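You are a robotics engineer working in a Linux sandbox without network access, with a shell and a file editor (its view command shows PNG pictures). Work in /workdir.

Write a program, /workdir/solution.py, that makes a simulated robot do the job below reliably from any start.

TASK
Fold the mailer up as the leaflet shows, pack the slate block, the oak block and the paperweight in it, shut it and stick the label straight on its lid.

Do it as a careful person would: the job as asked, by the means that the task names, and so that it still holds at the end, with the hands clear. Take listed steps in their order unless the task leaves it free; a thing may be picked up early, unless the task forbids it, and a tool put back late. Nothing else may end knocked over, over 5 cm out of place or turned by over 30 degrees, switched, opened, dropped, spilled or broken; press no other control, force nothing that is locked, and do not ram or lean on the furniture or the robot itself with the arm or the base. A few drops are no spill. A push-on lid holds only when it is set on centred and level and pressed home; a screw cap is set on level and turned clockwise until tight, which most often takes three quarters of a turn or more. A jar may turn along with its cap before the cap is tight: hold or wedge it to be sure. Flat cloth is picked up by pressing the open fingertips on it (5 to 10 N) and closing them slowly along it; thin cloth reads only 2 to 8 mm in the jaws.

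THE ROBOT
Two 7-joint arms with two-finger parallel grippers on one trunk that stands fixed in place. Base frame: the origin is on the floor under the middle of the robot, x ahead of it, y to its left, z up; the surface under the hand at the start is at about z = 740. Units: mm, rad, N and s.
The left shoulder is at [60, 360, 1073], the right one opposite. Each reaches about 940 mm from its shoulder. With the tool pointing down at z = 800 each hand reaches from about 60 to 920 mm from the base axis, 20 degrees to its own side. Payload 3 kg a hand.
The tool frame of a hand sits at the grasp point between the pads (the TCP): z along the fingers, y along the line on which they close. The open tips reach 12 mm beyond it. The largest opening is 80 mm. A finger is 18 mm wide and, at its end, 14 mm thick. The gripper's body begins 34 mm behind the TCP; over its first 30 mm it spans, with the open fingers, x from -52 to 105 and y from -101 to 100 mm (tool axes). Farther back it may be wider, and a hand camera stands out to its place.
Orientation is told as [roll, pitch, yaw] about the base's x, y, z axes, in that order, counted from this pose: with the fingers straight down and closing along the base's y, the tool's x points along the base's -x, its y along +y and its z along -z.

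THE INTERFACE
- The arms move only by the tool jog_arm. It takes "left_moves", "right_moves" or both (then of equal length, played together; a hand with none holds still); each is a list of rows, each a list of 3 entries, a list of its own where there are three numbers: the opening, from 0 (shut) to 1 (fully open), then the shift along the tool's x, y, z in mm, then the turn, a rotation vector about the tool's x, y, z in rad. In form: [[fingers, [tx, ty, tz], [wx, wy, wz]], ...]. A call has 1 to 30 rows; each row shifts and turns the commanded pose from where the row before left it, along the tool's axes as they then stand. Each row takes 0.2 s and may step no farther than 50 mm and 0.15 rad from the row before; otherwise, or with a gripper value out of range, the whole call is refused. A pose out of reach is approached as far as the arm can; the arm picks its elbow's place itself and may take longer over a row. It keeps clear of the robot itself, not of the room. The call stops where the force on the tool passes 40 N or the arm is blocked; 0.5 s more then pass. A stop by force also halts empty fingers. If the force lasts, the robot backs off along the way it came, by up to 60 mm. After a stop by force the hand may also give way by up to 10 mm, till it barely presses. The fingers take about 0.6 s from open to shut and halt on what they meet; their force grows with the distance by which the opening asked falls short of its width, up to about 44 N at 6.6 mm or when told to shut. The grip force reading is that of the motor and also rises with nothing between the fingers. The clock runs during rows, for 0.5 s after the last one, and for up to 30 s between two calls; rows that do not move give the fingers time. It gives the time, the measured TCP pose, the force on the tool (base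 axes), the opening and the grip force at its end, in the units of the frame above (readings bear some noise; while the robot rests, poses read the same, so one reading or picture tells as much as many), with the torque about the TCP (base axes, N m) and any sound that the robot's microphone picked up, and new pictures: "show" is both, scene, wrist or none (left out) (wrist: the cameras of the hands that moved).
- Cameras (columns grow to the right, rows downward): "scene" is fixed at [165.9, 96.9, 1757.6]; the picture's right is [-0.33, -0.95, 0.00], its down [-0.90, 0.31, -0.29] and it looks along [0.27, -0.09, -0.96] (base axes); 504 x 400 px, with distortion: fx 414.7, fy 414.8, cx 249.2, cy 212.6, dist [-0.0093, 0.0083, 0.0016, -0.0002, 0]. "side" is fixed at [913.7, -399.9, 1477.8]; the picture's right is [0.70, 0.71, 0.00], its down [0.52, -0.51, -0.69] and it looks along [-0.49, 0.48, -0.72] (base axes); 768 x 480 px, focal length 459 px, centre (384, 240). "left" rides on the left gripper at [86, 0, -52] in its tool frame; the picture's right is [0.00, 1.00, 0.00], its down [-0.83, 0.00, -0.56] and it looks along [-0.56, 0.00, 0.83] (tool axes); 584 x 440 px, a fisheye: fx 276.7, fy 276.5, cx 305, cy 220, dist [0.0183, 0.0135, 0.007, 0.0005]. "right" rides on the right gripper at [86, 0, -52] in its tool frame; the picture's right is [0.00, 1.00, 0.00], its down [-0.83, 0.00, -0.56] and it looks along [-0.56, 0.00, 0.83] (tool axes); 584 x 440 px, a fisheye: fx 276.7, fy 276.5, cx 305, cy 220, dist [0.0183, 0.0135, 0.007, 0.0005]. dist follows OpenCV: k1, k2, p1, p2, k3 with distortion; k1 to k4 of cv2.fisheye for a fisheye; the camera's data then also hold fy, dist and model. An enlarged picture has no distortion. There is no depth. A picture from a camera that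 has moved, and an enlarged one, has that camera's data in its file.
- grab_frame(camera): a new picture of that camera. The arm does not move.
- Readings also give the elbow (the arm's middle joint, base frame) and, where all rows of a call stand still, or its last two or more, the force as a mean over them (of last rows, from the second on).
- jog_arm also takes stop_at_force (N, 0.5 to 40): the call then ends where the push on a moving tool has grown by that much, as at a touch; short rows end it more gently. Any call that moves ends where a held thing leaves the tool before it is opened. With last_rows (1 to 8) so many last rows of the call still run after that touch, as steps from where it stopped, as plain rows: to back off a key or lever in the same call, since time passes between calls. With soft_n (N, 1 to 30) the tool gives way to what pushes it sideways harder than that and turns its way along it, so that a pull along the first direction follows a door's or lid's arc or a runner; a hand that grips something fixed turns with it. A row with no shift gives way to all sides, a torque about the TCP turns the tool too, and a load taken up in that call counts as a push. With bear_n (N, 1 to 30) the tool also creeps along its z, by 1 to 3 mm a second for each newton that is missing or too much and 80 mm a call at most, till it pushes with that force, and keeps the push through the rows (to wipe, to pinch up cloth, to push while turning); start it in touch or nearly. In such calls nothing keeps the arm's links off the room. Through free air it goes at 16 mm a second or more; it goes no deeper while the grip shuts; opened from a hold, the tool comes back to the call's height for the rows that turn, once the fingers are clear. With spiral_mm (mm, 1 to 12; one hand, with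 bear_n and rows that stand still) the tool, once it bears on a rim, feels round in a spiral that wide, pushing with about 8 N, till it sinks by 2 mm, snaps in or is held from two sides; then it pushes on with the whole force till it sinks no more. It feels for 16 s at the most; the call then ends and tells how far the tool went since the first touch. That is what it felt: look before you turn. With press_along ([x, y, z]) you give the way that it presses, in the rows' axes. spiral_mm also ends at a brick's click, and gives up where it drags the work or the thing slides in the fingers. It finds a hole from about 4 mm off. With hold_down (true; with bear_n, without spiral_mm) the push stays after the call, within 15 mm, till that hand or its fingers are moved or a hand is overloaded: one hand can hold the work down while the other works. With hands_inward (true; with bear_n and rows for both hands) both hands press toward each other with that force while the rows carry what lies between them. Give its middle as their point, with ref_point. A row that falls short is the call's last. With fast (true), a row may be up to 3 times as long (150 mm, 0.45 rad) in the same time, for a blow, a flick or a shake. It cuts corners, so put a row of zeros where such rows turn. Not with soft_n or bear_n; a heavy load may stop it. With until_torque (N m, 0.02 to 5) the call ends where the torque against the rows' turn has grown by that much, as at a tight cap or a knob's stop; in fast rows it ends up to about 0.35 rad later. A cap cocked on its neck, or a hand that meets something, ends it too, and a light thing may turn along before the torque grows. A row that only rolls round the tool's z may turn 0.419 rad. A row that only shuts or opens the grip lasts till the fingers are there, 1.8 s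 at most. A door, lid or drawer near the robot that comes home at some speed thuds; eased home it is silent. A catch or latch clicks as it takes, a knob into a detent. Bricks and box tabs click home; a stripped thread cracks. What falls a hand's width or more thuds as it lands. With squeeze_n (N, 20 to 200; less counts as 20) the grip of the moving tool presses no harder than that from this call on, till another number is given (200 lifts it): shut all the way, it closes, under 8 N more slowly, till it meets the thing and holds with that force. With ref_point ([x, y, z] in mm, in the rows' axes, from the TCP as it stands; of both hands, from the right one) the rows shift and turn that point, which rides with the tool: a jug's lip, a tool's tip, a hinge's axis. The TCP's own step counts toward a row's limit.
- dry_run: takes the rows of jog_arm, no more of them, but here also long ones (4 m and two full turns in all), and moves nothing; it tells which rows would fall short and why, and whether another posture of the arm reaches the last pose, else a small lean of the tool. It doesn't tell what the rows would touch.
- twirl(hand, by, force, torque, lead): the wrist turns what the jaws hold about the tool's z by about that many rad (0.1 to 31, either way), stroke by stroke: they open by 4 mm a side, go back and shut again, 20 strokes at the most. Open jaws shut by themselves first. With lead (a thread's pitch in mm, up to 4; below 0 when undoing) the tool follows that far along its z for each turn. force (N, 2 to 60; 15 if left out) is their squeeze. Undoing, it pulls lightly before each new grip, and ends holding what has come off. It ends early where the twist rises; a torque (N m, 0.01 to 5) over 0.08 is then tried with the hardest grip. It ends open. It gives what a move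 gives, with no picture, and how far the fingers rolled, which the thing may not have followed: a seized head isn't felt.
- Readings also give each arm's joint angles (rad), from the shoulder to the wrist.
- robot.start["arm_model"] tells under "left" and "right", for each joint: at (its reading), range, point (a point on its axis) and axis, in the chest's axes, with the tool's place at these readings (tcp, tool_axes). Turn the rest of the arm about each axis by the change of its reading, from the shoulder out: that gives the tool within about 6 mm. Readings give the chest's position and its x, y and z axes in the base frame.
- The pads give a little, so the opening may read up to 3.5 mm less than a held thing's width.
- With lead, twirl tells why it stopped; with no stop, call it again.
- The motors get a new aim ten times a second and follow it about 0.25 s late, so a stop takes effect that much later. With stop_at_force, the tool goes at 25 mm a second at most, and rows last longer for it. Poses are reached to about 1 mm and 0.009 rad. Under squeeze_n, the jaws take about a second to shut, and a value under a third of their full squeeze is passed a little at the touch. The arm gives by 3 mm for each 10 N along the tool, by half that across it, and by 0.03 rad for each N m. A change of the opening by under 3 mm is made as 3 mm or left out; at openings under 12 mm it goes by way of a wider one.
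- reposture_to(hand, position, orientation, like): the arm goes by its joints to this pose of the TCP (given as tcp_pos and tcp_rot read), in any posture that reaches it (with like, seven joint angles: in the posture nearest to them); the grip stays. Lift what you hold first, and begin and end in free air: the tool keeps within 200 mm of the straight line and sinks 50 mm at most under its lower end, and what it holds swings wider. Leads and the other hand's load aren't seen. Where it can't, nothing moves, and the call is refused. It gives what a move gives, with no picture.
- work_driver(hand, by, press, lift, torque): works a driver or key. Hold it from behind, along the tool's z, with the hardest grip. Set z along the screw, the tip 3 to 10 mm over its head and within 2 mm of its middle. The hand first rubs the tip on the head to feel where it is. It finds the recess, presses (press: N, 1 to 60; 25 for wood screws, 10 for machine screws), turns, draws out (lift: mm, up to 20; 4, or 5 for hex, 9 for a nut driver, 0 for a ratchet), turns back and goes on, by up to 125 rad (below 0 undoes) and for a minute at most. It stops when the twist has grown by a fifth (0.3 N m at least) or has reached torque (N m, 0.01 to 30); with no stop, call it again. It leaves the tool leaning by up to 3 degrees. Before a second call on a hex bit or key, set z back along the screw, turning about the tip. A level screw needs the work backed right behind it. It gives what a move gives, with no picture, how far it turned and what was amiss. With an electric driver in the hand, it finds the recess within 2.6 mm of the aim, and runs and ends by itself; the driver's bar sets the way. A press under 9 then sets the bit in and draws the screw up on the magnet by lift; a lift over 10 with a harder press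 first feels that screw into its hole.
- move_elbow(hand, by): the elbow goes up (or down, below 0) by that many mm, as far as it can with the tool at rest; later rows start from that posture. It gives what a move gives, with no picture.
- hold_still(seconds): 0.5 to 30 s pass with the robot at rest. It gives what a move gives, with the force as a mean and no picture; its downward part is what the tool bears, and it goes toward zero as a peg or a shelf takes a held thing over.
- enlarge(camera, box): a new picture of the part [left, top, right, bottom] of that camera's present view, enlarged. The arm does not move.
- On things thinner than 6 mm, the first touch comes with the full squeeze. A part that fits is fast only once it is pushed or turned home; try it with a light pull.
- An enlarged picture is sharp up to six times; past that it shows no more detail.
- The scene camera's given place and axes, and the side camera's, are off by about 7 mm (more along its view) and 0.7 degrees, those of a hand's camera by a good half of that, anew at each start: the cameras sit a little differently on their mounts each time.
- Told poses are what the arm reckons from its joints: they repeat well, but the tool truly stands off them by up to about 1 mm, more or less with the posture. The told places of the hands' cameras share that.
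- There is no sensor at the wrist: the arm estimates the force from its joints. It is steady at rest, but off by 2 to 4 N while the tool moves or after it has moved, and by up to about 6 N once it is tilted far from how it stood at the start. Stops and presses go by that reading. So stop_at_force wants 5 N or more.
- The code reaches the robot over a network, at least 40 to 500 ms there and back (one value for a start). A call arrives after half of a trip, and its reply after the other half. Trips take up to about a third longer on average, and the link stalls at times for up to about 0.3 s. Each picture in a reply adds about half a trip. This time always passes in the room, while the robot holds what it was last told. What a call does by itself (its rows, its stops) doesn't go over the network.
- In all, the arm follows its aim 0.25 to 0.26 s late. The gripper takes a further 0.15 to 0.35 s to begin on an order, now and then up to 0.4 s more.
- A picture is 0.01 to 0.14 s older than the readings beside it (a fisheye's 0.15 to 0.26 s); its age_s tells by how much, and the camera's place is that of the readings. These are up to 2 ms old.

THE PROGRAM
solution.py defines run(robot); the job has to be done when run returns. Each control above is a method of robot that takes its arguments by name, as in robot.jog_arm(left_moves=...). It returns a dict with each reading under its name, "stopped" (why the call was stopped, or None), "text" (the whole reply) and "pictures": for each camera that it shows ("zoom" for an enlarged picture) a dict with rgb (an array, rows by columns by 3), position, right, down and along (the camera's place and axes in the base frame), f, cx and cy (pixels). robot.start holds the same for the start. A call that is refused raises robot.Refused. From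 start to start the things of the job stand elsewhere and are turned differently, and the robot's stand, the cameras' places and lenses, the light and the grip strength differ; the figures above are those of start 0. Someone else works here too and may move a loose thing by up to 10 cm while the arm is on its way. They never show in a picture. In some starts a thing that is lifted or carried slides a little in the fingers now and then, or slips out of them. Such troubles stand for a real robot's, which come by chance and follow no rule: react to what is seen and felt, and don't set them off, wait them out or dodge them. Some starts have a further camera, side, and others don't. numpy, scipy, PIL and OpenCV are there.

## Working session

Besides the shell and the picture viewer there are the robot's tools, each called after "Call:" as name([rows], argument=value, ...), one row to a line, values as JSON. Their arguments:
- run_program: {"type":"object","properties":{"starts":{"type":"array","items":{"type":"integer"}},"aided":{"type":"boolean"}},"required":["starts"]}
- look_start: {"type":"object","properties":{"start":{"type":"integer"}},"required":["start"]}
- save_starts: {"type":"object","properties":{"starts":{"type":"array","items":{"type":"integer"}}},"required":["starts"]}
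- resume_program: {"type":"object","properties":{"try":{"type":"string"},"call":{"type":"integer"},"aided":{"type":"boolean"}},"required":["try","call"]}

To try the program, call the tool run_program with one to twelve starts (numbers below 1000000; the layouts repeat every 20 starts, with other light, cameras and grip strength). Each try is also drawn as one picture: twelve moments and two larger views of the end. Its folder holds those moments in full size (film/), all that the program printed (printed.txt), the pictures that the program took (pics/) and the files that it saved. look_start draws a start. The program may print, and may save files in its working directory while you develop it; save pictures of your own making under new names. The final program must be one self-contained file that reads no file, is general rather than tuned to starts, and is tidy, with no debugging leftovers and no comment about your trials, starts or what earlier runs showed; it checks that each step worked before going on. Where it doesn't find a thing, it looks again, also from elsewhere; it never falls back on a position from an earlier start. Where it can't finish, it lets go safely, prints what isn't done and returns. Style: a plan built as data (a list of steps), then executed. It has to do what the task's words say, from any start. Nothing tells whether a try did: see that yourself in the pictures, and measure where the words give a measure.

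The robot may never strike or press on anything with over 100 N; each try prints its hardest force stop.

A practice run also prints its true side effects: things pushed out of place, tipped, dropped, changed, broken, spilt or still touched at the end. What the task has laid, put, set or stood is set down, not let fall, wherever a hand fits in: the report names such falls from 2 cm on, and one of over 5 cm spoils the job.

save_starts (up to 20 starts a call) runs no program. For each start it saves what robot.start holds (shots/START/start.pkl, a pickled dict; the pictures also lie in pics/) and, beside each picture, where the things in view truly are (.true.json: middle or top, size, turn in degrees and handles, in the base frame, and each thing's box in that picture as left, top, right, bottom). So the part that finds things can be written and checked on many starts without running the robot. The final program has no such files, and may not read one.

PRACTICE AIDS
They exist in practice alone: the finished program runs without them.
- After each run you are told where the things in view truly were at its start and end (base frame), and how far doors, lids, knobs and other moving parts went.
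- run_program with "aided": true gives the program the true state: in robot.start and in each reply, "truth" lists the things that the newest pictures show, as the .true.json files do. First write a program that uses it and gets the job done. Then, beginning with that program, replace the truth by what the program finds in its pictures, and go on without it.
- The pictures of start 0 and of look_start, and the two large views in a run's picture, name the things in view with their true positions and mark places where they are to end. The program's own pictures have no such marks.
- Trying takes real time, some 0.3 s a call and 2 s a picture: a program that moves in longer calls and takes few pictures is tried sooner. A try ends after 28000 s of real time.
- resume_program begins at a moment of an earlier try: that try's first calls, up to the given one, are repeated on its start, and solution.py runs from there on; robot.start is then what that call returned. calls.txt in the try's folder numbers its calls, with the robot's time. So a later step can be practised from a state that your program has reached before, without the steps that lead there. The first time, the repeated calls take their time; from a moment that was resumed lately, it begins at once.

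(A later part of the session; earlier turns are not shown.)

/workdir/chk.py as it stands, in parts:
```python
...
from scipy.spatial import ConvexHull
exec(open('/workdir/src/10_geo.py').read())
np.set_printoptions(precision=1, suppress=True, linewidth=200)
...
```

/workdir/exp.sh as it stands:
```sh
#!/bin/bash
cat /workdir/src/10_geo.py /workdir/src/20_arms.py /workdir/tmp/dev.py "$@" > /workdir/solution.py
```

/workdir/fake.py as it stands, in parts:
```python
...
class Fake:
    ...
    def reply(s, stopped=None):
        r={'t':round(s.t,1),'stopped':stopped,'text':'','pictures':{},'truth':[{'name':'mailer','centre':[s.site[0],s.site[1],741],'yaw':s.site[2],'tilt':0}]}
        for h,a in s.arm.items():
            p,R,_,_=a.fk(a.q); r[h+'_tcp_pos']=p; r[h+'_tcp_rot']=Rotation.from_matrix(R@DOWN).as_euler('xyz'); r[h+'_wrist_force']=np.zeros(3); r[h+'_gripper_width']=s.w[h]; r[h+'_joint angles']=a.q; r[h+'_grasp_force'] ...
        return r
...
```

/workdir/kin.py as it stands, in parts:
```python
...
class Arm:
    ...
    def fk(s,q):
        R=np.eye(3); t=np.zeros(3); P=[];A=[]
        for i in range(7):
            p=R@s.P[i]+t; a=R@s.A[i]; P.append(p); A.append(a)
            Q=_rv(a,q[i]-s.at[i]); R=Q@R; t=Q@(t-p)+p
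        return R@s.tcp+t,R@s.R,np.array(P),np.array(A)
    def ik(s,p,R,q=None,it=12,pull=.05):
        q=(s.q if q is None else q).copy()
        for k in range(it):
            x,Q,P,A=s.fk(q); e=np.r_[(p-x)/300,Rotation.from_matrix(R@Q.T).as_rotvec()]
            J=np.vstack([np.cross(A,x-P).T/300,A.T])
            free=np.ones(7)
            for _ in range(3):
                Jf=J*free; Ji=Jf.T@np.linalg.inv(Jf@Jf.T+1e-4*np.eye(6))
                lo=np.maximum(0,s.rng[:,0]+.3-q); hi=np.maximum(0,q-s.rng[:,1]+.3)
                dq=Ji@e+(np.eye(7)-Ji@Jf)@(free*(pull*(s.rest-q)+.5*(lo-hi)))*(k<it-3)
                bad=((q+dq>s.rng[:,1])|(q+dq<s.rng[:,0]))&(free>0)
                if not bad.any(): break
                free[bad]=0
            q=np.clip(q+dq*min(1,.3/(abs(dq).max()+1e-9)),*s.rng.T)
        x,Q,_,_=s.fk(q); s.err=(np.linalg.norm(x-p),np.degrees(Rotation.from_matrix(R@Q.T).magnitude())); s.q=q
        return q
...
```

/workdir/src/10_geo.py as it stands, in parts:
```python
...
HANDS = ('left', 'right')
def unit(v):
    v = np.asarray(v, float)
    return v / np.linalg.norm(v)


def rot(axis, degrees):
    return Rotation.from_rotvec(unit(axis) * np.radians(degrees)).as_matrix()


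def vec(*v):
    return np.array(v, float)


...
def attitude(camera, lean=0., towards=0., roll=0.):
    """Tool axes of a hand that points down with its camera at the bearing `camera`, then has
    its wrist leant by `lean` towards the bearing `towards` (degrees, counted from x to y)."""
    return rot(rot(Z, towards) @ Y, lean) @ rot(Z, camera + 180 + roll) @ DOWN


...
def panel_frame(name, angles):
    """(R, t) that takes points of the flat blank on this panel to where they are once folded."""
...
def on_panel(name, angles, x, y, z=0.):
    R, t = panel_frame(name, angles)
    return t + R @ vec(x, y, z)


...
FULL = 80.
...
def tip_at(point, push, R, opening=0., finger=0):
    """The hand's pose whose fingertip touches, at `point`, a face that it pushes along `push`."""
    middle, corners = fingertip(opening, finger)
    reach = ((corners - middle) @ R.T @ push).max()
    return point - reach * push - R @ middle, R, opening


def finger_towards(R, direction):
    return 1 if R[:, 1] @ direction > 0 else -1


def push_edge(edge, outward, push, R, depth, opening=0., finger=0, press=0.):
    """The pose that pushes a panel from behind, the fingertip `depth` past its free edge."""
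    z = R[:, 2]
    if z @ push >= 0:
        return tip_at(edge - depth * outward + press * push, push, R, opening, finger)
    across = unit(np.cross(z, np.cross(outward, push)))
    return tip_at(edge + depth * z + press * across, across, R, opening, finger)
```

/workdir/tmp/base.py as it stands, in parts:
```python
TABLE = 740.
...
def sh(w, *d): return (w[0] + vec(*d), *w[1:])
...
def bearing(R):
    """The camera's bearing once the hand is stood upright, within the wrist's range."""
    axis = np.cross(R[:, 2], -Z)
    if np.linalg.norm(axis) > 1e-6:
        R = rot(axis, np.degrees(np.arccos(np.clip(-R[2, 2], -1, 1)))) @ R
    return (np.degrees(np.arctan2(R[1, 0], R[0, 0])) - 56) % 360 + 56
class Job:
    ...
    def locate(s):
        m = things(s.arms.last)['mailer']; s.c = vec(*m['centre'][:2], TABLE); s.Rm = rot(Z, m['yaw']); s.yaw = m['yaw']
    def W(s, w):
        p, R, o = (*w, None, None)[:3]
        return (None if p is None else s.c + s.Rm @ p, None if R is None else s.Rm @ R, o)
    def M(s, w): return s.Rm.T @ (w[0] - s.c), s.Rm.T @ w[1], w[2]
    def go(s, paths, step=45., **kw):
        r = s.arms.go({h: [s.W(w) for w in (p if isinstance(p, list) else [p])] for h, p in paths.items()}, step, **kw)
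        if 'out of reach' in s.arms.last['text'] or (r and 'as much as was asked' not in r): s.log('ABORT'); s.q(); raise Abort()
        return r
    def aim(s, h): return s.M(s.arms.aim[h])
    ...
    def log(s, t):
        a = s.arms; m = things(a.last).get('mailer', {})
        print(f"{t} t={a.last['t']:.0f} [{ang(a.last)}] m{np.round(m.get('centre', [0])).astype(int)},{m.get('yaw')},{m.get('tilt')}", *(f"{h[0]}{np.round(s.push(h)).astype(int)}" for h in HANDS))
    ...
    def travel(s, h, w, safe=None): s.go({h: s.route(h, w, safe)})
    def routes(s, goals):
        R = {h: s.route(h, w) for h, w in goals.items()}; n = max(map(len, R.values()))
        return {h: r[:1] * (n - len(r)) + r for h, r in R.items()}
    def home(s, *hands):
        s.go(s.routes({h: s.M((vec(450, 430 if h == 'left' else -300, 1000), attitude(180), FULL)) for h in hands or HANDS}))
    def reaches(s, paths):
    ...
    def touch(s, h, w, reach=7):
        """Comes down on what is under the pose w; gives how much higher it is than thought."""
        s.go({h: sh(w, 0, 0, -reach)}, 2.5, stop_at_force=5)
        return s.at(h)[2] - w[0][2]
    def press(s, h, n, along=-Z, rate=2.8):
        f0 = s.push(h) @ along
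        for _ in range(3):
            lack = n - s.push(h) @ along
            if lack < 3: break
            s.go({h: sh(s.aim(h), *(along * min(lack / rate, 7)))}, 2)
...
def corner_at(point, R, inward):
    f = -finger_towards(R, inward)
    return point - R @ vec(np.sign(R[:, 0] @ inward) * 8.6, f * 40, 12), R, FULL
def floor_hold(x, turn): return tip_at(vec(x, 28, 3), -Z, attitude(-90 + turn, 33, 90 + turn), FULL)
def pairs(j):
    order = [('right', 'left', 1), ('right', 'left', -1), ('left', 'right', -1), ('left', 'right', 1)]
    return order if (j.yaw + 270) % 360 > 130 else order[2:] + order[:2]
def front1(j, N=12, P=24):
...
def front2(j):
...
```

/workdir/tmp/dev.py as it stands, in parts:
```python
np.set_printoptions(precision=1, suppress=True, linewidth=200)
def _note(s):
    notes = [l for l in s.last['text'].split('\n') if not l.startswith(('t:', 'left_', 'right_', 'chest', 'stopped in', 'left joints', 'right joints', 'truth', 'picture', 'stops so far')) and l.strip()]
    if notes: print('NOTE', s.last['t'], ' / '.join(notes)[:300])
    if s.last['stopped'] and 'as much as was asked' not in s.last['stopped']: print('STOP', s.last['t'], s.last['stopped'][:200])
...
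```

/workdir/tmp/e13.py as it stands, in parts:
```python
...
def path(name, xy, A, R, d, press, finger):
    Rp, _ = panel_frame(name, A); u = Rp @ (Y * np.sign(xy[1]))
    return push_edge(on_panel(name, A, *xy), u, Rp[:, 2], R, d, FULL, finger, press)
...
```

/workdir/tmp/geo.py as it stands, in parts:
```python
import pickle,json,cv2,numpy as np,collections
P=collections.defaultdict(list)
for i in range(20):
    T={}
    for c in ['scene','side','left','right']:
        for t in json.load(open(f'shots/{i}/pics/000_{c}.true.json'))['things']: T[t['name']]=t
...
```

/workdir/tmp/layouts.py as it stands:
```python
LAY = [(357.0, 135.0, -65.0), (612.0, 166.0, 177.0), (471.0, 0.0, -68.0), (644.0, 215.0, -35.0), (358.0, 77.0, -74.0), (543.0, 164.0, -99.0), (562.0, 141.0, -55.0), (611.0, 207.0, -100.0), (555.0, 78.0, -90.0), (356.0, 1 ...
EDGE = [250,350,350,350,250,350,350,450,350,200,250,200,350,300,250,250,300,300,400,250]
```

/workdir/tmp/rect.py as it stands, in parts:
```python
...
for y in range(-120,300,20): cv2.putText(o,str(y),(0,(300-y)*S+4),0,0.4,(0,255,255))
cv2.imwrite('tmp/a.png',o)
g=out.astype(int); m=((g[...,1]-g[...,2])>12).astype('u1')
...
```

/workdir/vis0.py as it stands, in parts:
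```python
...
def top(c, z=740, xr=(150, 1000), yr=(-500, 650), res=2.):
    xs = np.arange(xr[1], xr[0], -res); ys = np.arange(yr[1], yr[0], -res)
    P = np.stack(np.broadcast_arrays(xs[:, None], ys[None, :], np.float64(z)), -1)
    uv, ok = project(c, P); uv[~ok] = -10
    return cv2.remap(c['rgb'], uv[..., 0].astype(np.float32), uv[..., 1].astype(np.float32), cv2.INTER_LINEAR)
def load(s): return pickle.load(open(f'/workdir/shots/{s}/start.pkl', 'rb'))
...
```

View /workdir/runs/027_start13/film.png

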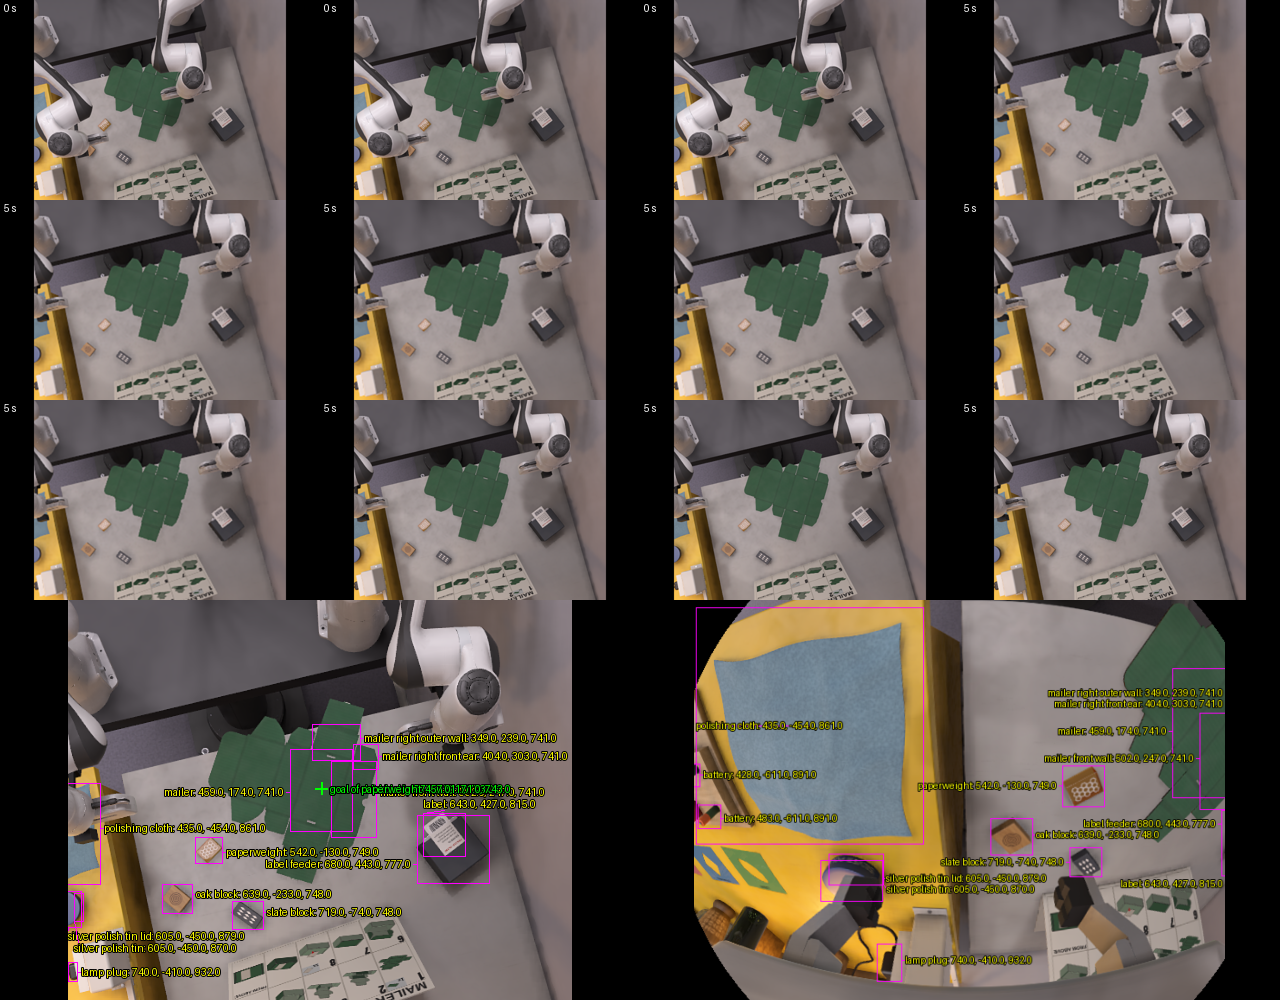

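```bash
cd /workdir
python3 - <<'EOF'
from kin import *
from vis0 import *
np.set_printoptions(precision=0,suppress=True,linewidth=200)
a=Arm('left'); x,R,P,A=a.fk(np.array([0.6,-0.5,-0.8,2.6,-0.5,0.9,0.2])); print(x,P)
ims=[]
for s in range(20):
    d=load(s); P=d['pictures']
    t=top(P['left'],740,(150,1000),(250,900),4.)
    for y in range(300,900,100): cv2.line(t,(int((900-y)/4),0),(int((900-y)/4),12),(255,255,0) if y!=600 else (255,0,0),1)
    cv2.putText(t,str(s),(2,205),0,.5,(255,255,0),1); ims.append(t)
cv2.imwrite('tmp/a.png',np.vstack([np.hstack(ims[i:i+10]) for i in (0,10)])[...,::-1])
EOF
```

```text
[ 467.  449. 1014.] [[  60.  360. 1073.]
 [  60.  360. 1073.]
 [ -65.  446. 1350.]
 [  10.  466. 1378.]
 [ 368.  455. 1216.]
 [ 368.  455. 1216.]
 [ 461.  444. 1114.]]
```

View /workdir/tmp/a.png

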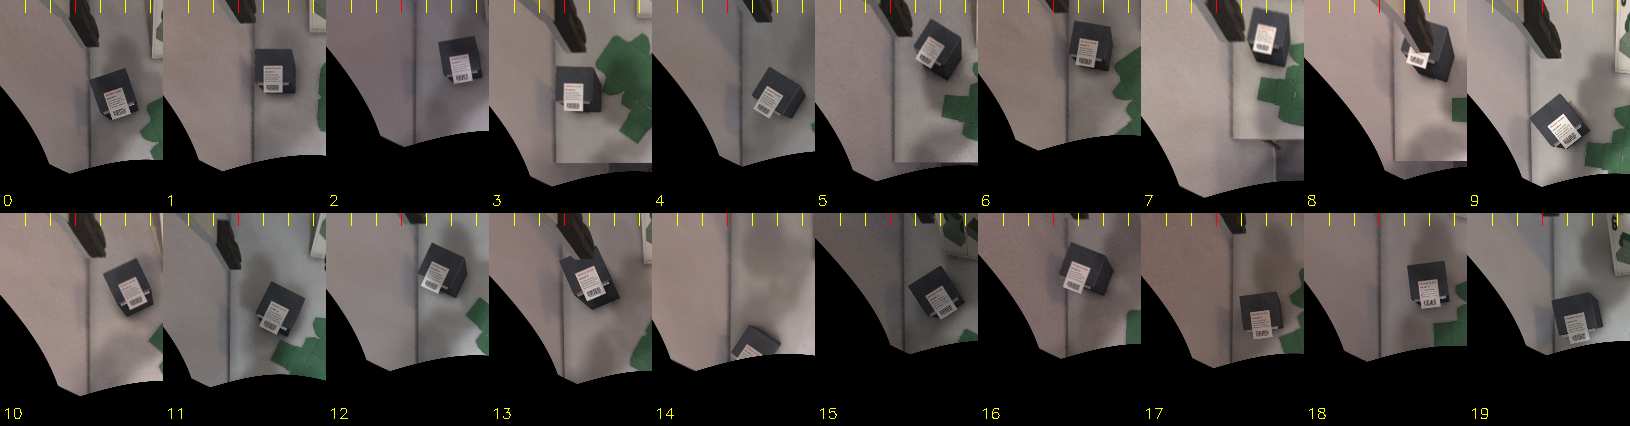

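```bash
cd /workdir && python3 - <<'EOF'
s=open('tmp/dev.py').read()
s=s.replace("def _note(s):\n","import pickle\nQLOG = []\ndef _note(s):\n    QLOG.append((s.last['t'], {h: (s.aim[h], s.last[h + '_joint angles']) for h in HANDS})); pickle.dump(QLOG, open('qlog.pkl', 'wb'))\n")
open('tmp/dev.py','w').write(s)
EOF
cat > tmp/e18.py <<'EOF'
def main(j):
    a = j.arms
    def mv(tag, h, p, R):
        r = a.go({h: (vec(*p), R, FULL)})
        print(tag, a.last['t'], np.round(a.last[h + '_joint angles'], 2).tolist(), a.last[h + '_elbow'], r or '')
    mv('home', 'right', (450, -300, 1000), attitude(180))
    mv('home', 'left', (450, 400, 1000), attitude(180))
    mv('in', 'left', (450, 250, 950), attitude(180))
    for b in (150, 120, 100, 85, 70): mv(f'b{b}', 'left', (450, 250, 950), attitude(b))
    mv('back', 'left', (450, 250, 950), attitude(180))
    mv('same', 'left', (451, 250, 950), attitude(180))
    mv('b85', 'left', (450, 250, 950), attitude(85))
    mv('back', 'left', (450, 250, 950), attitude(180))
    for b in (240, 300, 340): mv(f'b{b}', 'left', (450, 250, 950), attitude(b))
    mv('back', 'left', (450, 250, 950), attitude(200))
    for l in (30, 55): mv(f'lean{l}', 'left', (450, 200, 850), attitude(270, l, 90))
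    mv('back', 'left', (450, 250, 950), attitude(180))
    mv('home', 'left', (450, 360, 1000), attitude(180))
    for l in (0, 30, 55): mv(f'lean{l}', 'right', (450, 0, 850), attitude(90 if l else 130, l, -90))
    mv('back', 'right', (450, -100, 950), attitude(180))
    for l in (30, 55): mv(f'lean{l} camdown', 'right', (450, 0, 900), attitude(270, l, -90))
    mv('back', 'right', (450, -100, 950), attitude(180))
EOF
./exp.sh tmp/base.py tmp/e18.py
```

```text
(no output)
```

Call:
run_program(starts=[3], aided=true)

```text
start 3: the program ran to its end; ended at 57 s after 27 calls; force stops 0; side effects: none; picture: runs/028_start3/film.png
truly, at the start (base frame, mm): mailer middle [644.0, 215.0, 741.0], turned -35.0 degrees; slate block middle [705.0, -178.0, 748.0], turned -93.0 degrees; mailer inside top [646.0, 218.0, 743.0], turned -35.0 degrees; oak block middle [508.0, 22.0, 748.0], turned 2.0 degrees; paperweight middle [458.0, -54.0, 749.0], turned 125.0 degrees; label middle [565.0, 516.0, 815.0], turned -92.0 degrees; mailer left inner wall middle [480.0, 329.0, 741.0], turned to -0.0 degrees (shut 90.0, open 0.0); mailer left wall top middle [510.0, 309.0, 741.0], turned to -0.0 degrees (shut 90.0, open 0.0); mailer left outer wall middle [540.0, 288.0, 741.0], turned to -0.0 degrees (shut 90.0, open 0.0); mailer left front ear middle [504.0, 211.0, 741.0], turned to -0.0 degrees (shut 90.0, open 0.0); mailer left back ear middle [599.0, 348.0, 741.0], turned to 0.0 degrees (shut 90.0, open 0.0); label feeder middle [605.0, 515.0, 777.0], turned -92.0 degrees; mailer left lid wing middle [653.0, 414.0, 741.0], turned to 0.0 degrees (shut 90.0, open 0.0); mailer front wall middle [596.0, 146.0, 741.0], turned to 0.0 degrees (shut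 90.0, open 0.0); mailer back wall middle [693.0, 285.0, 741.0], turned to -0.0 degrees (shut 90.0, open 0.0); mailer lid middle [740.0, 353.0, 741.0], turned to -0.0 degrees (shut 90.0, open 0.0)
truly, at the end (base frame, mm): mailer middle [644.0, 215.0, 741.0], turned -35.0 degrees; slate block middle [705.0, -178.0, 748.0], turned -93.0 degrees; mailer inside top [646.0, 218.0, 743.0], turned -35.0 degrees; oak block middle [508.0, 22.0, 748.0], turned 2.0 degrees; paperweight middle [458.0, -54.0, 749.0], turned 125.0 degrees; label middle [565.0, 516.0, 815.0], turned -92.0 degrees; mailer left inner wall middle [480.0, 329.0, 741.0], turned to -0.0 degrees (shut 90.0, open 0.0); mailer left wall top middle [510.0, 309.0, 741.0], turned to -0.0 degrees (shut 90.0, open 0.0); mailer left outer wall middle [540.0, 288.0, 741.0], turned to -0.0 degrees (shut 90.0, open 0.0); mailer left back ear middle [599.0, 348.0, 741.0], turned to 0.0 degrees (shut 90.0, open 0.0); mailer left front ear middle [504.0, 211.0, 741.0], turned to -0.0 degrees (shut 90.0, open 0.0); label feeder middle [605.0, 515.0, 777.0], turned -92.0 degrees; polishing cloth middle [485.0, -404.0, 861.0], its own corners [[386.0, -297.0, 861.0], [375.0, -491.0, 861.0], [572.0, -504.0, 862.0], [583.0, -310.0, 862.0]], 100% lying open; mailer left lid wing middle [653.0, 414.0, 741.0], turned to 0.0 degrees (shut 90.0, open 0.0); mailer front wall middle [596.0, 146.0, 741.0], turned to 0.0 degrees (shut 90.0, open 0.0); mailer back wall middle [693.0, 285.0, 741.0], turned to -0.0 degrees (shut 90.0, open 0.0)
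truly, parts that move: mailer left inner wall turns from 90 (shut) to 0 (open) degrees: -0 at the start, -0 to -0 on the way, -0 at the end; mailer left wall top turns from 90 (shut) to 0 (open) degrees: -0 at the start, -0 to -0 on the way, -0 at the end; mailer left outer wall turns from 90 (shut) to 0 (open) degrees: -0 at the start, -0 to -0 on the way, -0 at the end; mailer left front ear turns from 90 (shut) to 0 (open) degrees: -0 at the start, -0 to -0 on the way, -0 at the end; mailer left back ear turns from 90 (shut) to 0 (open) degrees: 0 at the start, 0 to 0 on the way, 0 at the end; mailer left lid wing turns from 90 (shut) to 0 (open) degrees: 0 at the start, 0 to 0 on the way, 0 at the end; mailer front wall turns from 90 (shut) to 0 (open) degrees: 0 at the start, 0 to 0 on the way, 0 at the end; mailer back wall turns from 90 (shut) to 0 (open) degrees: -0 at the start, -0 to -0 on the way, -0 at the end
home 2.0 [0.49, -0.39, -0.35, 2.66, -0.17, 0.86, 0.28] [31.1, -408.0, 1394.9] 
home 3.0 [-0.08, -0.38, -0.02, 2.66, -0.0, 0.85, -0.1] [20.8, 358.9, 1397.0] 
in 4.5 [0.08, -0.24, 0.21, 2.68, 0.07, 0.7, 0.23] [62.9, 343.1, 1399.1] 
b150 6.0 [0.14, -0.23, 0.14, 2.68, 0.05, 0.7, -0.29] [64.9, 347.9, 1399.1] 
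b120 7.4 [0.21, -0.23, 0.07, 2.68, 0.03, 0.7, -0.8] [65.9, 353.0, 1399.0] 
b100 8.6 [0.25, -0.23, 0.03, 2.68, 0.01, 0.7, -1.13] [67.1, 356.0, 1399.1] 
b85 9.7 [0.28, -0.23, -0.01, 2.68, -0.0, 0.7, -1.39] [68.1, 358.0, 1399.1] 
b70 10.7 [0.31, -0.23, -0.04, 2.68, -0.01, 0.7, -1.64] [69.0, 360.9, 1399.1] 
back 14.1 [0.08, -0.23, 0.2, 2.68, 0.07, 0.69, 0.23] [64.1, 343.0, 1399.1] 
same 14.9 [0.09, -0.23, 0.2, 2.68, 0.07, 0.69, 0.22] [64.1, 343.0, 1399.1] 
b85 17.9 [0.29, -0.23, -0.01, 2.68, -0.0, 0.7, -1.39] [69.2, 359.0, 1399.0] 
back 21.0 [0.09, -0.24, 0.19, 2.68, 0.07, 0.69, 0.23] [62.9, 344.0, 1399.0] 
b240 23.2 [-0.04, -0.24, 0.33, 2.68, 0.12, 0.7, 1.24] [60.9, 334.0, 1399.0] 
b300 25.4 [-0.59, -0.35, 0.9, 2.66, 0.41, 0.75, 2.07] [45.1, 272.0, 1387.1] 
NOTE 27.5 left hand out of reach, approached as far as the arm can: row 5 (row 5: joint 2, 7 at its end (1 is at the shoulder); short by 1.0 mm and 0.052 rad)
b340 27.5 [-1.26, -1.72, 1.32, 2.54, 1.44, 1.84, 2.07] [41.0, 35.0, 1044.8] 
back 31.6 [-1.13, -1.19, 1.36, 2.57, 1.18, 1.36, -0.27] [11.0, 66.1, 1207.1] 
lean30 34.2 [-1.36, -1.0, 1.66, 2.6, 1.68, 1.44, 0.67] [85.0, 79.0, 1237.0] 
lean55 35.7 [-1.72, -0.85, 1.81, 2.57, 1.75, 1.72, 0.42] [175.2, 123.9, 1267.0] 
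back 38.9 [-1.14, -1.22, 1.36, 2.57, 1.21, 1.39, -0.63] [11.9, 61.8, 1197.9] 
home 40.3 [-1.35, -1.15, 1.21, 2.56, 1.05, 1.41, -0.85] [74.0, 73.0, 1229.2] 
lean0 42.5 [0.76, 0.32, -0.01, 2.29, 0.0, 0.54, 1.62] [189.9, -238.0, 1347.2] 
lean30 44.3 [0.41, 0.32, 0.35, 2.37, 1.18, 0.3, 1.18] [207.3, -265.9, 1348.9] 
lean55 45.8 [0.18, 0.36, 0.43, 2.37, 1.78, 0.64, 0.48] [233.8, -294.0, 1341.1] 
back 49.0 [0.28, -0.05, 0.31, 2.48, 0.02, 0.72, 0.57] [112.1, -318.9, 1393.0] 
lean30 camdown 52.0 [0.23, 0.19, 0.52, 2.42, 0.99, 0.35, -1.76] [179.1, -291.0, 1369.0] 
lean55 camdown 53.5 [0.02, 0.24, 0.59, 2.41, 1.68, 0.64, -2.51] [200.0, -311.1, 1363.9] 
back 56.8 [0.01, -0.06, 0.58, 2.48, 0.05, 0.72, 0.55] [108.7, -314.0, 1393.2]
```

```bash
cd /workdir
cat > tmp/k1.py <<'EOF'
import sys; sys.path.insert(0,'/workdir')
from kin import *
np.set_printoptions(precision=2,suppress=True,linewidth=200)
L=pickle.load(open('runs/028_start3/qlog.pkl','rb'))
for h in ('left','right'):
    a=Arm(h)
    for (t0,d0),(t1,d1) in zip(L,L[1:]):
        q0=np.array(d0[h][1]); q1=np.array(d1[h][1])
        if abs(q0-q1).max()<.02: continue
        a.q=q0.copy(); x,Q,_,_=a.fk(q0); p,R,_=d1[h][0]; w=Rotation.from_matrix(Q.T@R).as_rotvec()
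        for k in range(1,21): a.ik(x+(p-x)*k/20,Q@Rotation.from_rotvec(w*k/20).as_matrix(),it=3,pull=0)
        print(h,t1,q1,a.q-q1, np.round(a.fk(q1)[0]-p,1))
EOF
sed -i 's/+.5\*(lo-hi)))/+.5*(lo-hi)*(pull>0)))/' kin.py; python3 tmp/k1.py; python3 -c "
import pickle,numpy as np
m=pickle.load(open('/workdir/shots/8/start.pkl','rb'))['arm_model']; print(m.keys()); print(m['left'])"
```

```text
left 3.0 [-0.08 -0.38 -0.02  2.67 -0.01  0.85 -0.1 ] [-0.  0.  0. -0. -0.  0.  0.] [ 0.1 -0.4 -0. ]
left 4.5 [ 0.08 -0.24  0.21  2.68  0.07  0.7   0.23] [-0.    0.   -0.    0.    0.   -0.   -0.01] [-0.8 -0.3  0.2]
left 6.0 [ 0.14 -0.23  0.14  2.68  0.05  0.69 -0.29] [-0. -0.  0.  0. -0. -0.  0.] [0.3 0.3 0.2]
left 7.4 [ 0.21 -0.23  0.07  2.68  0.03  0.7  -0.8 ] [-0. -0.  0.  0. -0. -0.  0.] [-0.2 -0.2 -0.1]
left 8.6 [ 0.25 -0.23  0.03  2.68  0.01  0.7  -1.13] [-0.   -0.    0.    0.   -0.   -0.    0.01] [ 0.3 -0.2  0.5]
left 9.7 [ 0.28 -0.23 -0.01  2.68 -0.    0.7  -1.39] [-0.   -0.    0.    0.    0.   -0.    0.01] [0.4 0.1 0.5]
left 10.7 [ 0.31 -0.23 -0.04  2.68 -0.01  0.7  -1.64] [-0. -0.  0.  0.  0. -0.  0.] [0.5 0.4 0.4]
left 14.1 [ 0.08 -0.23  0.2   2.68  0.07  0.69  0.23] [-0.   -0.    0.    0.    0.    0.   -0.01] [1.2 0.4 0.4]
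left 17.9 [ 0.29 -0.23 -0.01  2.68 -0.    0.69 -1.39] [-0.   -0.    0.    0.   -0.   -0.    0.01] [-0.  -0.  -0.2]
left 21.0 [ 0.09 -0.24  0.19  2.68  0.07  0.69  0.23] [-0.  0.  0. -0. -0.  0. -0.] [-0.5 -0.  -0.3]
left 23.2 [-0.04 -0.24  0.33  2.68  0.12  0.7   1.24] [-0.    0.    0.    0.    0.   -0.   -0.01] [-0.  -0.1  0.5]
left 25.4 [-0.59 -0.35  0.9   2.66  0.41  0.75  2.07] [-0.06 -0.03  0.07 -0.    0.05  0.01 -0.04] [-0.3  0.1  0.1]
left 27.5 [-1.26 -1.72  1.32  2.54  1.45  1.84  2.07] [ 0.01  0.12  0.01  0.01 -0.05 -0.09  0.  ] [-0.5  1.8 -0.2]
left 31.6 [-1.13 -1.19  1.36  2.57  1.19  1.36 -0.27] [-0.1  -0.4  -0.02 -0.02  0.2   0.35 -0.02] [-0.3  0.8  0.7]
left 34.2 [-1.36 -1.    1.66  2.6   1.68  1.44  0.67] [ 0.01 -0.01  0.    0.01  0.03 -0.01  0.04] [-3.   1.5  0.3]
left 35.7 [-1.72 -0.85  1.81  2.57  1.75  1.72  0.42] [ 0.02  0.   -0.    0.02  0.05 -0.03  0.04] [-2.1  1.   0.8]
left 38.9 [-1.14 -1.22  1.36  2.57  1.21  1.39 -0.63] [ 0.   -0.    0.   -0.   -0.   -0.    0.06] [0.  1.3 0.5]
left 40.3 [-1.35 -1.15  1.21  2.56  1.05  1.41 -0.85] [ 0.02 -0.02 -0.01  0.02  0.    0.01  0.06] [6.  1.6 0.4]
right 42.5 [ 0.76  0.32 -0.01  2.29  0.01  0.54  1.62] [ 0.03 -0.   -0.03  0.    0.02 -0.01 -0.02] [ 0.5 -0.6  0.3]
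right 44.3 [0.41 0.32 0.35 2.37 1.18 0.3  1.18] [-0.06  0.01  0.06  0.   -0.02 -0.01  0.  ] [ 1.1 -0.4  0.7]
right 45.8 [0.17 0.36 0.43 2.37 1.77 0.64 0.48] [ 0.01  0.   -0.01 -0.   -0.    0.01  0.  ] [-0.4  1.   0.7]
right 49.0 [ 0.28 -0.05  0.31  2.48  0.02  0.72  0.57] [-0.  0.  0.  0.  0. -0.  0.] [ 0.9 -0.2  1.1]
right 52.0 [ 0.23  0.19  0.52  2.42  0.99  0.35 -1.76] [ 0.01 -0.   -0.01 -0.    0.01  0.   -0.01] [-0.   0.5  0.1]
right 53.5 [ 0.02  0.24  0.59  2.41  1.68  0.64 -2.51] [ 0.  0. -0. -0. -0.  0. -0.] [0.2 0.4 1.2]
right 56.8 [ 0.01 -0.06  0.58  2.48  0.05  0.72  0.55] [-0.02  0.    0.02 -0.    0.    0.   -0.  ] [ 0.5 -1.2  0.1]
dict_keys(['left', 'right'])
{'at': [0.25115, -0.19391, 0.10036, 2.49669, 0.02601, 0.83811, 0.33231], 'range': [[-2.86234, 2.86234], [-1.72788, 1.72788], [-2.86234, 2.86234], [0.10472, 3.03687], [-2.86234, 2.86234], [-0.57596, 3.12414], [-3.64774, 2.07694]], 'point': [[60.0, 360.0, 0.0], [60.0, 360.0, 0.0], [1.0, 375.1, 310.1], [77.0, 347.1, 325.9], [398.3, 234.0, 130.3], [398.3, 234.0, 130.3], [481.4, 205.3, 23.3]], 'axis': [[0.0, 0.0, -1.0], [0.2486, 0.9686, 0.0], [0.1867, -0.0479, -0.9813], [0.3425, 0.9393, 0.0193], [-0.7027, 0.2425, 0.6689], [0.3262, 0.9453, 0.0], [0.0, 0.0, 1.0]], 'slides': [False, False, False, False, False, False, False], 'tcp': [481.4, 205.3, -76.7], 'tool_axes': [[-1.0, -0.0001, 0.0], [-0.0001, 1.0, 0.0], [0.0, 0.0, -1.0]]}
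```

```bash
cd /workdir && cat > src/15_model.py <<'EOF'


# ---------------------------------------------------------------- a model of the arms

def turn_matrix(axis, angle):
    K = np.array([[0, -axis[2], axis[1]], [axis[2], 0, -axis[0]], [-axis[1], axis[0], 0]])
    return np.eye(3) + np.sin(angle) * K + (1 - np.cos(angle)) * K @ K


class Linkage:
    """Tells which posture an arm takes along a path, and where its links then are."""

    def __init__(self, start, hand):
        model, chest = start['arm_model'][hand], vec(*start['chest position'])
        self.at, self.range = np.array(model['at']), np.array(model['range'])
        self.points = np.array(model['point']) + chest
        self.axes = np.array([unit(a) for a in model['axis']])
        self.tcp, self.tool = np.array(model['tcp']) + chest, np.array(model['tool_axes']).T

    def forward(self, q):
        R, t, points, axes = np.eye(3), np.zeros(3), [], []
        for point, axis, change in zip(self.points, self.axes, q - self.at):
            points.append(R @ point + t)
            axes.append(R @ axis)
            turn = turn_matrix(axes[-1], change)
            R, t = turn @ R, turn @ (t - points[-1]) + points[-1]
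        return R @ self.tcp + t, R @ self.tool, np.array(points), np.array(axes)

    def follow(self, q, p, R):
        """The joints after the least change that takes the tool to a pose nearby."""
        for _ in range(3):
            tcp, tool, points, axes = self.forward(q)
            off = R @ tool.T
            error = np.r_[(p - tcp) / 300, vec(off[2, 1] - off[1, 2], off[0, 2] - off[2, 0], off[1, 0] - off[0, 1]) / 2]
            J = np.vstack([np.cross(axes, tcp - points).T / 300, axes.T])
            q = q + J.T @ np.linalg.solve(J @ J.T + 1e-3 * np.eye(6), error)
        return q

    def slack(self, q):
        """How far the joints are from their ends, and the elbow from being straight (rad)."""
        return min((q - self.range[:, 0]).min(), (self.range[:, 1] - q).min(), q[3] - .62)

    def balls(self, q):
        """Rows of x, y, z and radius that cover the arm from its elbow on."""
        tcp, tool, points, axes = self.forward(q)
        (x, y, z), elbow, wrist, hub = tool.T, points[3], points[4], axes[5]
        back = axes[4] * np.sign(axes[4] @ (elbow - wrist))
        rods = [(elbow - 55 * axes[3], elbow + 55 * axes[3], 58, 3), (wrist + 210 * back, elbow, 60, 4),
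                (wrist + 90 * hub + 30 * back, wrist + 50 * hub + 200 * back, 36, 5), (wrist, wrist + 80 * hub, 52, 3),
                (wrist, tcp - 207 * z, 48, 3), (tcp - 245 * z, tcp - 140 * z, 46, 4),
                (tcp - 62 * z - 75 * y, tcp - 62 * z + 75 * y, 28, 7), (tcp - 60 * z + 93 * x, tcp - 100 * z + 35 * x, 18, 4),
                (tcp - 62 * z - 32 * x, tcp - 62 * z, 22, 2)]
        return np.vstack([np.c_[np.linspace(a, b, count), np.full(count, r)] for a, b, r, count in rods])


def gap_between(a, b):
    return (np.linalg.norm(a[:, None, :3] - b[None, :, :3], axis=2) - a[:, None, 3] - b[None, :, 3]).min()
EOF
cat > exp.sh <<'EOF'
#!/bin/bash
cat /workdir/src/10_geo.py /workdir/src/15_model.py /workdir/src/20_arms.py /workdir/tmp/dev.py "$@" > /workdir/solution.py
EOF
cat > tmp/k2.py <<'EOF'
import sys,pickle; sys.path.insert(0,'/workdir')
exec(open('src/10_geo.py').read()); exec(open('src/15_model.py').read()); exec(open('src/20_arms.py').read()); exec(open('tmp/dev.py').read()); exec(open('tmp/base.py').read().replace('- 56) % 360 + 56','+ 40) % 360 - 40')); exec(open('tmp/layouts.py').read())
from vis0 import load
class Rb: pass
def rehearse(j, legs):
    a=j.arms; keep=dict(a.aim); q={h:vec(*a.last[h+'_joint angles']) for h in HANDS}; out=[]
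    for paths in legs:
        rows,aims=a.rows({h:[j.W(w) for w in p] for h,p in paths.items()},60,.2); G=[]
        for i in range(len(next(iter(aims.values())))):
            for h in aims: q[h]=K[h].follow(q[h],*aims[h][i][:2])
            B={h:K[h].balls(q[h]) for h in HANDS}; al=np.vstack(list(B.values())); low=al[(abs(al[:,1])<300)&(al[:,2]<1100)]
            G.append((gap_between(*B.values()),min(K[h].slack(q[h]) for h in HANDS)*100,-(al[:,1]+al[:,3]).max(),(low[:,0]-low[:,3]).min() if len(low) else 999))
        for h in aims: a.aim[h]=aims[h][-1]
        out.append(np.min(G,0))
    a.aim=keep; return np.min(out,0)
for s in map(int,sys.argv[1:]):
    r=Rb(); r.start=load(s); x,y,yaw=LAY[s]; r.start['truth']=[{'name':'mailer','centre':[x,y,741],'yaw':yaw}]
    j=Job(r); K={h:Linkage(r.start,h) for h in HANDS}
    def E(al, pr, m): return corner_at(on_panel('front', {'front': al}, 78 * m, -118.3 + pr, 0), attitude(-90 + 25 * m), Y)
    def F(al, m, g, pr=None):
        R = attitude(-90 + m * g * np.interp(al, [90, 141], [25, 12]), 8, -90); A = {'front': al}; Rp, _ = panel_frame('front', A)
        x = 80 if g > 0 else np.interp(al, [40, 100], [35, 72])
        return push_edge(on_panel('front', A, m * x, -118.3), -Rp[:, 1], Rp[:, 2], R, np.interp(al, [8, 14, 40, 80], [5, 8, 8, 12]), FULL, finger_towards(R, -X * m), 2)
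    home={h: j.M((vec(480, 350 if h == 'left' else -300, 1000), attitude(180), FULL)) for h in HANDS}
    for h in HANDS:
        q=vec(*r.start[h+'_joint angles']); p=j.arms.aim[h][0]
        for k in range(1,6): q=K[h].follow(q,p+(j.W(home[h])[0]-p)*k/5,attitude(180))
        j.arms.last[h+'_joint angles']=q; j.arms.aim[h]=j.W(home[h])
    print(s,LAY[s])
    for L,H,m in pairs(j):
        f=lambda P:'%4d %3d %3d %3d'%tuple(abs(x) if i==2 else x for i,x in enumerate(rehearse(j,[j.routes({h:p[0] for h,p in P.items()}),P])))
        print(' ',L[0],'%2d'%m,'p1',' |'.join(f({L:[E(0,-10,m),E(40,10,m)],H:[floor_hold(30*m,d)]}) for d in (-25,0,25)),'  p2',' |'.join(f({L:[F(a,m,g) for a in (8,50,90,141)],H:[floor_hold(-40*m,d*m)]}) for g in (1,-1) for d in (0,25)))
EOF
time python3 tmp/k2.py 13 1 7 15 11 9
```

```text
13 (459.0, 174.0, 150.0)
  l -1 p1   37 -181 484 204 |  48  -5 484 266 |  50  44 484 320   p2   48 -24 484 195 |  33 -248 484 167 |  38 -24 484 195 |  23 -245 484 166
  l  1 p1   50 -233 487 169 |  48 -21 487 205 |  37  17 487 266   p2   40  -2 494 218 |  33  15 494 218 |  38  -2 487 234 |  23  18 487 234
  r  1 p1  -84 -81 484 167 | -89 -81 484 167 | -82 -81 484 167   p2  -86 -109 484 105 | -75 -109 484 105 | -86 -155 484  80 | -81 -157 484 107
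  r -1 p1  -74 -126 484 184 | -81 -126 484 184 | -88 -126 484 184   p2  -72 -128 484 157 | -59 -127 484 187 | -80 -99 484 156 | -75 -170 484  77
1 (612.0, 166.0, 177.0)
  l -1 p1   37  -9 483 366 |  48  34 483 386 |  50  45 483 387   p2   48  38 483 380 |  33  -7 483 332 |  38  38 483 383 |  23  -7 483 332
  l  1 p1   50  -7 483 336 |  48  37 483 361 |  37  43 483 361   p2   36  33 483 336 |  33  41 483 336 |  38  33 483 336 |  23  45 483 336
  r  1 p1  -92 -16 483 153 | -68 -16 483 153 | -48 -16 483 153   p2  -40 -43 483 140 | -20 -43 483 140 | -60 -106 483 115 | -43 -106 483 115
  r -1 p1  -89 -3061 483 -306 | -84 -3061 483 -306 | -86 -3061 483 -306   p2  -85 -96 483  67 | -93 -96 483  67 | -83 -2691 483 -169 | -78 -2691 483 -169
7 (611.0, 207.0, -100.0)
  r  1 p1   27  45 483 295 |  48  45 483 295 |  37  45 483 295   p2   48  45 483 286 |  33  45 483 286 |  38  15 483 263 |  23  15 483 263
  r -1 p1   -4 -85 483 100 | -16 -85 483 100 | -18 -85 483 100   p2  -27 -105 483  89 | -17 -105 483  89 | -12 -137 483  64 | -19 -137 483  64
  l -1 p1   61 -232 483 -11 |  43 -84 483 272 |  39 -2144 483 -435   p2   32 -93 483 186 |  50 -53 483 214 |  20 -93 483 186 |  39 -53 483 214
  l  1 p1  -22 -83 483 183 | -16 -51 483 225 | -74 -154 483 102   p2    8 -5334 483 -143 |  -8 -10603 483  68 |  36 -5334 483 -143 |  -4 -10603 483  68
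15 (375.0, 118.0, -120.0)
  r  1 p1   35  23 484  61 |  48  23 484  61 |  37  23 484  61   p2   48  -2 484  60 |  33  -2 484  60 |  38 -90 484  67 |  23 -90 484  67
  r -1 p1  -38 -29 484 182 | -44 -29 484 182 | -23 -29 484 182   p2  -47 -41 484 177 | -52 -41 484 177 |  -8  31 484 130 | -16  31 484 130
  l -1 p1   37  -5 493 222 |  48  -5 493 222 |  50  -5 493 222   p2   48 -10 498 244 |  33 -10 498 244 |  38 -24 506 124 |  23 -24 506 124
  l  1 p1   21   5 484 100 |  23   5 484 100 |  13   5 484 100   p2    2   0 484  87 |  10   0 484  87 |  38 -13 509  53 |  23 -13 509  53
11 (350.0, 243.0, -115.0)
  r  1 p1   43  33 480  54 |  48  33 480  54 |  37  33 480  54   p2   48  20 480  52 |  33  20 480  52 |  38 -67 480  42 |  23 -67 480  42
  r -1 p1  -37 -15 489  56 | -25 -15 489  56 | -12 -15 489  56   p2  -42 -50 492  38 | -45 -50 492  38 |  -3  24 482  91 | -18  24 482  91
  l -1 p1   37 -19 526 307 |  48 -19 526 319 |  50 -19 526 279   p2   48 -23 564 305 |  33 -23 564 286 |  38 -45 548 266 |  22 -45 548 266
  l  1 p1   34 -22 526  22 |  51 -22 526  22 |  41 -22 526  22   p2   26 -27 532  49 |  24 -27 532  49 |  38 -117 735  82 |  23 -117 735  82
9 (356.0, 194.0, -97.0)
  r  1 p1   50  30 483  72 |  48  30 483  72 |  37  30 483  72   p2   48  27 483  73 |  33  27 483  73 |  38 -56 483  58 |  23 -56 483  58
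  r -1 p1    4  -2 483 114 |  -5  -2 483 114 |  -9  -2 483 114   p2   -8 -15 483 107 |  -9 -15 483 107 |  24  38 483  73 |  23  38 483  73
  l -1 p1   37 -32 512 184 |  48 -32 512 184 |  46 -32 512 184   p2   48 -39 511 187 |  33 -39 511 187 |  38 -109 684 105 |  23 -109 684 105
  l  1 p1  -15   4 483 103 | -16   4 483 103 | -29   4 483 103   p2    6   0 483  48 |  -6   0 483  48 |  22 -17 504  29 |   8 -17 504  29
real	0m8.767s
user	0m8.776s
sys	0m0.136s
```

```bash
cd /workdir
python3 - <<'EOF'
s=open('tmp/base.py').read()
s=s.replace('- 56) % 360 + 56','+ 45) % 360 - 45').replace("430 if h == 'left' else -300, 1000), attitude(180)","340 if h == 'left' else -280, 1040), attitude(180)").replace('vec(450, 340','vec(480, 340')
s+='''
def pinch(s, wall=80, lean=0, x=45, depth=20, opening=30):
    """Takes the front wall from above, the camera and the lean towards the side s."""
    A = {'front': wall}
    R = rot(X, 90 - wall) @ attitude(90 - 90 * s, lean, 90 - 90 * s)
    return on_panel('front', A, s * x, -118.3 + depth, 1.5), R, opening
def back_off(w, d): return (w[0] - d * w[1][:, 2], *w[1:])
def take(j, h, w):
    j.travel(h, back_off(w, 50)); j.go({h: w}, 15); j.go({h: (None, None, 0)}, squeeze_n=200)
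def drag(j, h, x, y, yaw):
    w = j.aim(h); c0, y0 = j.c, j.yaw; dy = (yaw - y0 + 180) % 360 - 180; P = []
    for k in np.linspace(0, 1, 6):
        j.c = c0 + k * (vec(x, y, TABLE) - c0); j.Rm = rot(Z, y0 + k * dy); P.append(j.W(sh(w, 0, 0, 2)))
    j.yaw = yaw
    j.go({h: [j.M(p) for p in P] + [w]}, 15, turn=.07); j.log('dragged')
def release(j, h):
    j.go({h: (None, None, 30)}); j.go({h: back_off(j.aim(h), 50)}, 20)
def back1(j, L='left', H='right', m=-1, pr=6):
    hold = tip_at(vec(15 * m, -5, 3), -Z, attitude(-90), FULL)
    def E(al, pr, bend=1):
        k = min(al, 15) / 15 * bend
        return corner_at(on_panel('tuck', {'back': al, 'lid': 11 * k, 'tuck': 4 * k}, 42 * m, 280 - pr, 0), attitude(-90 - 25 * m), -Y)
    j.go(j.routes({L: sh(E(0, -8), 0, 0, 6), H: sh(hold, 0, 0, 6)})); j.q()
    dz = j.touch(L, E(0, -8)); j.go({L: sh(E(0, -8), 0, 0, dz + 3)})
    dh = j.touch(H, hold); j.press(H, 18)
    Q = lambda *a: sh(E(*a), 0, 0, dz + .4)
    j.go({L: [Q(0, -7), Q(0, -3)]}, 3); j.log(f'dz {dz:.1f} {dh:.1f}')
    j.go({L: Q(0, pr)}, 1.5); j.log('pre')
    for al in (6, 12, 18, 27, 36, 45):
        j.go({L: [Q(x, pr) for x in (al - 3, al)]}, 7); j.log(al)
    j.go({L: [Q(36, pr), Q(28, pr, .5), Q(21, 2, .2), Q(20, -12, .2), sh(Q(20, -12, .2), 0, 0, 30)]}, 10); j.log('rest')
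    j.go({H: sh(j.aim(H), 0, 0, 18)}, 4); j.locate()
'''
open('tmp/base.py','w').write(s)
EOF
cat > tmp/e19.py <<'EOF'
def main(j):
    front1(j); front2(j); j.home()
    take(j, 'right', pinch(1)); j.log('taken'); drag(j, 'right', 460, 60, -90); release(j, 'right'); j.log('released'); j.locate(); j.home()
    back1(j); j.home()
EOF
./exp.sh tmp/base.py tmp/e19.py
```

```text
(no output)
```

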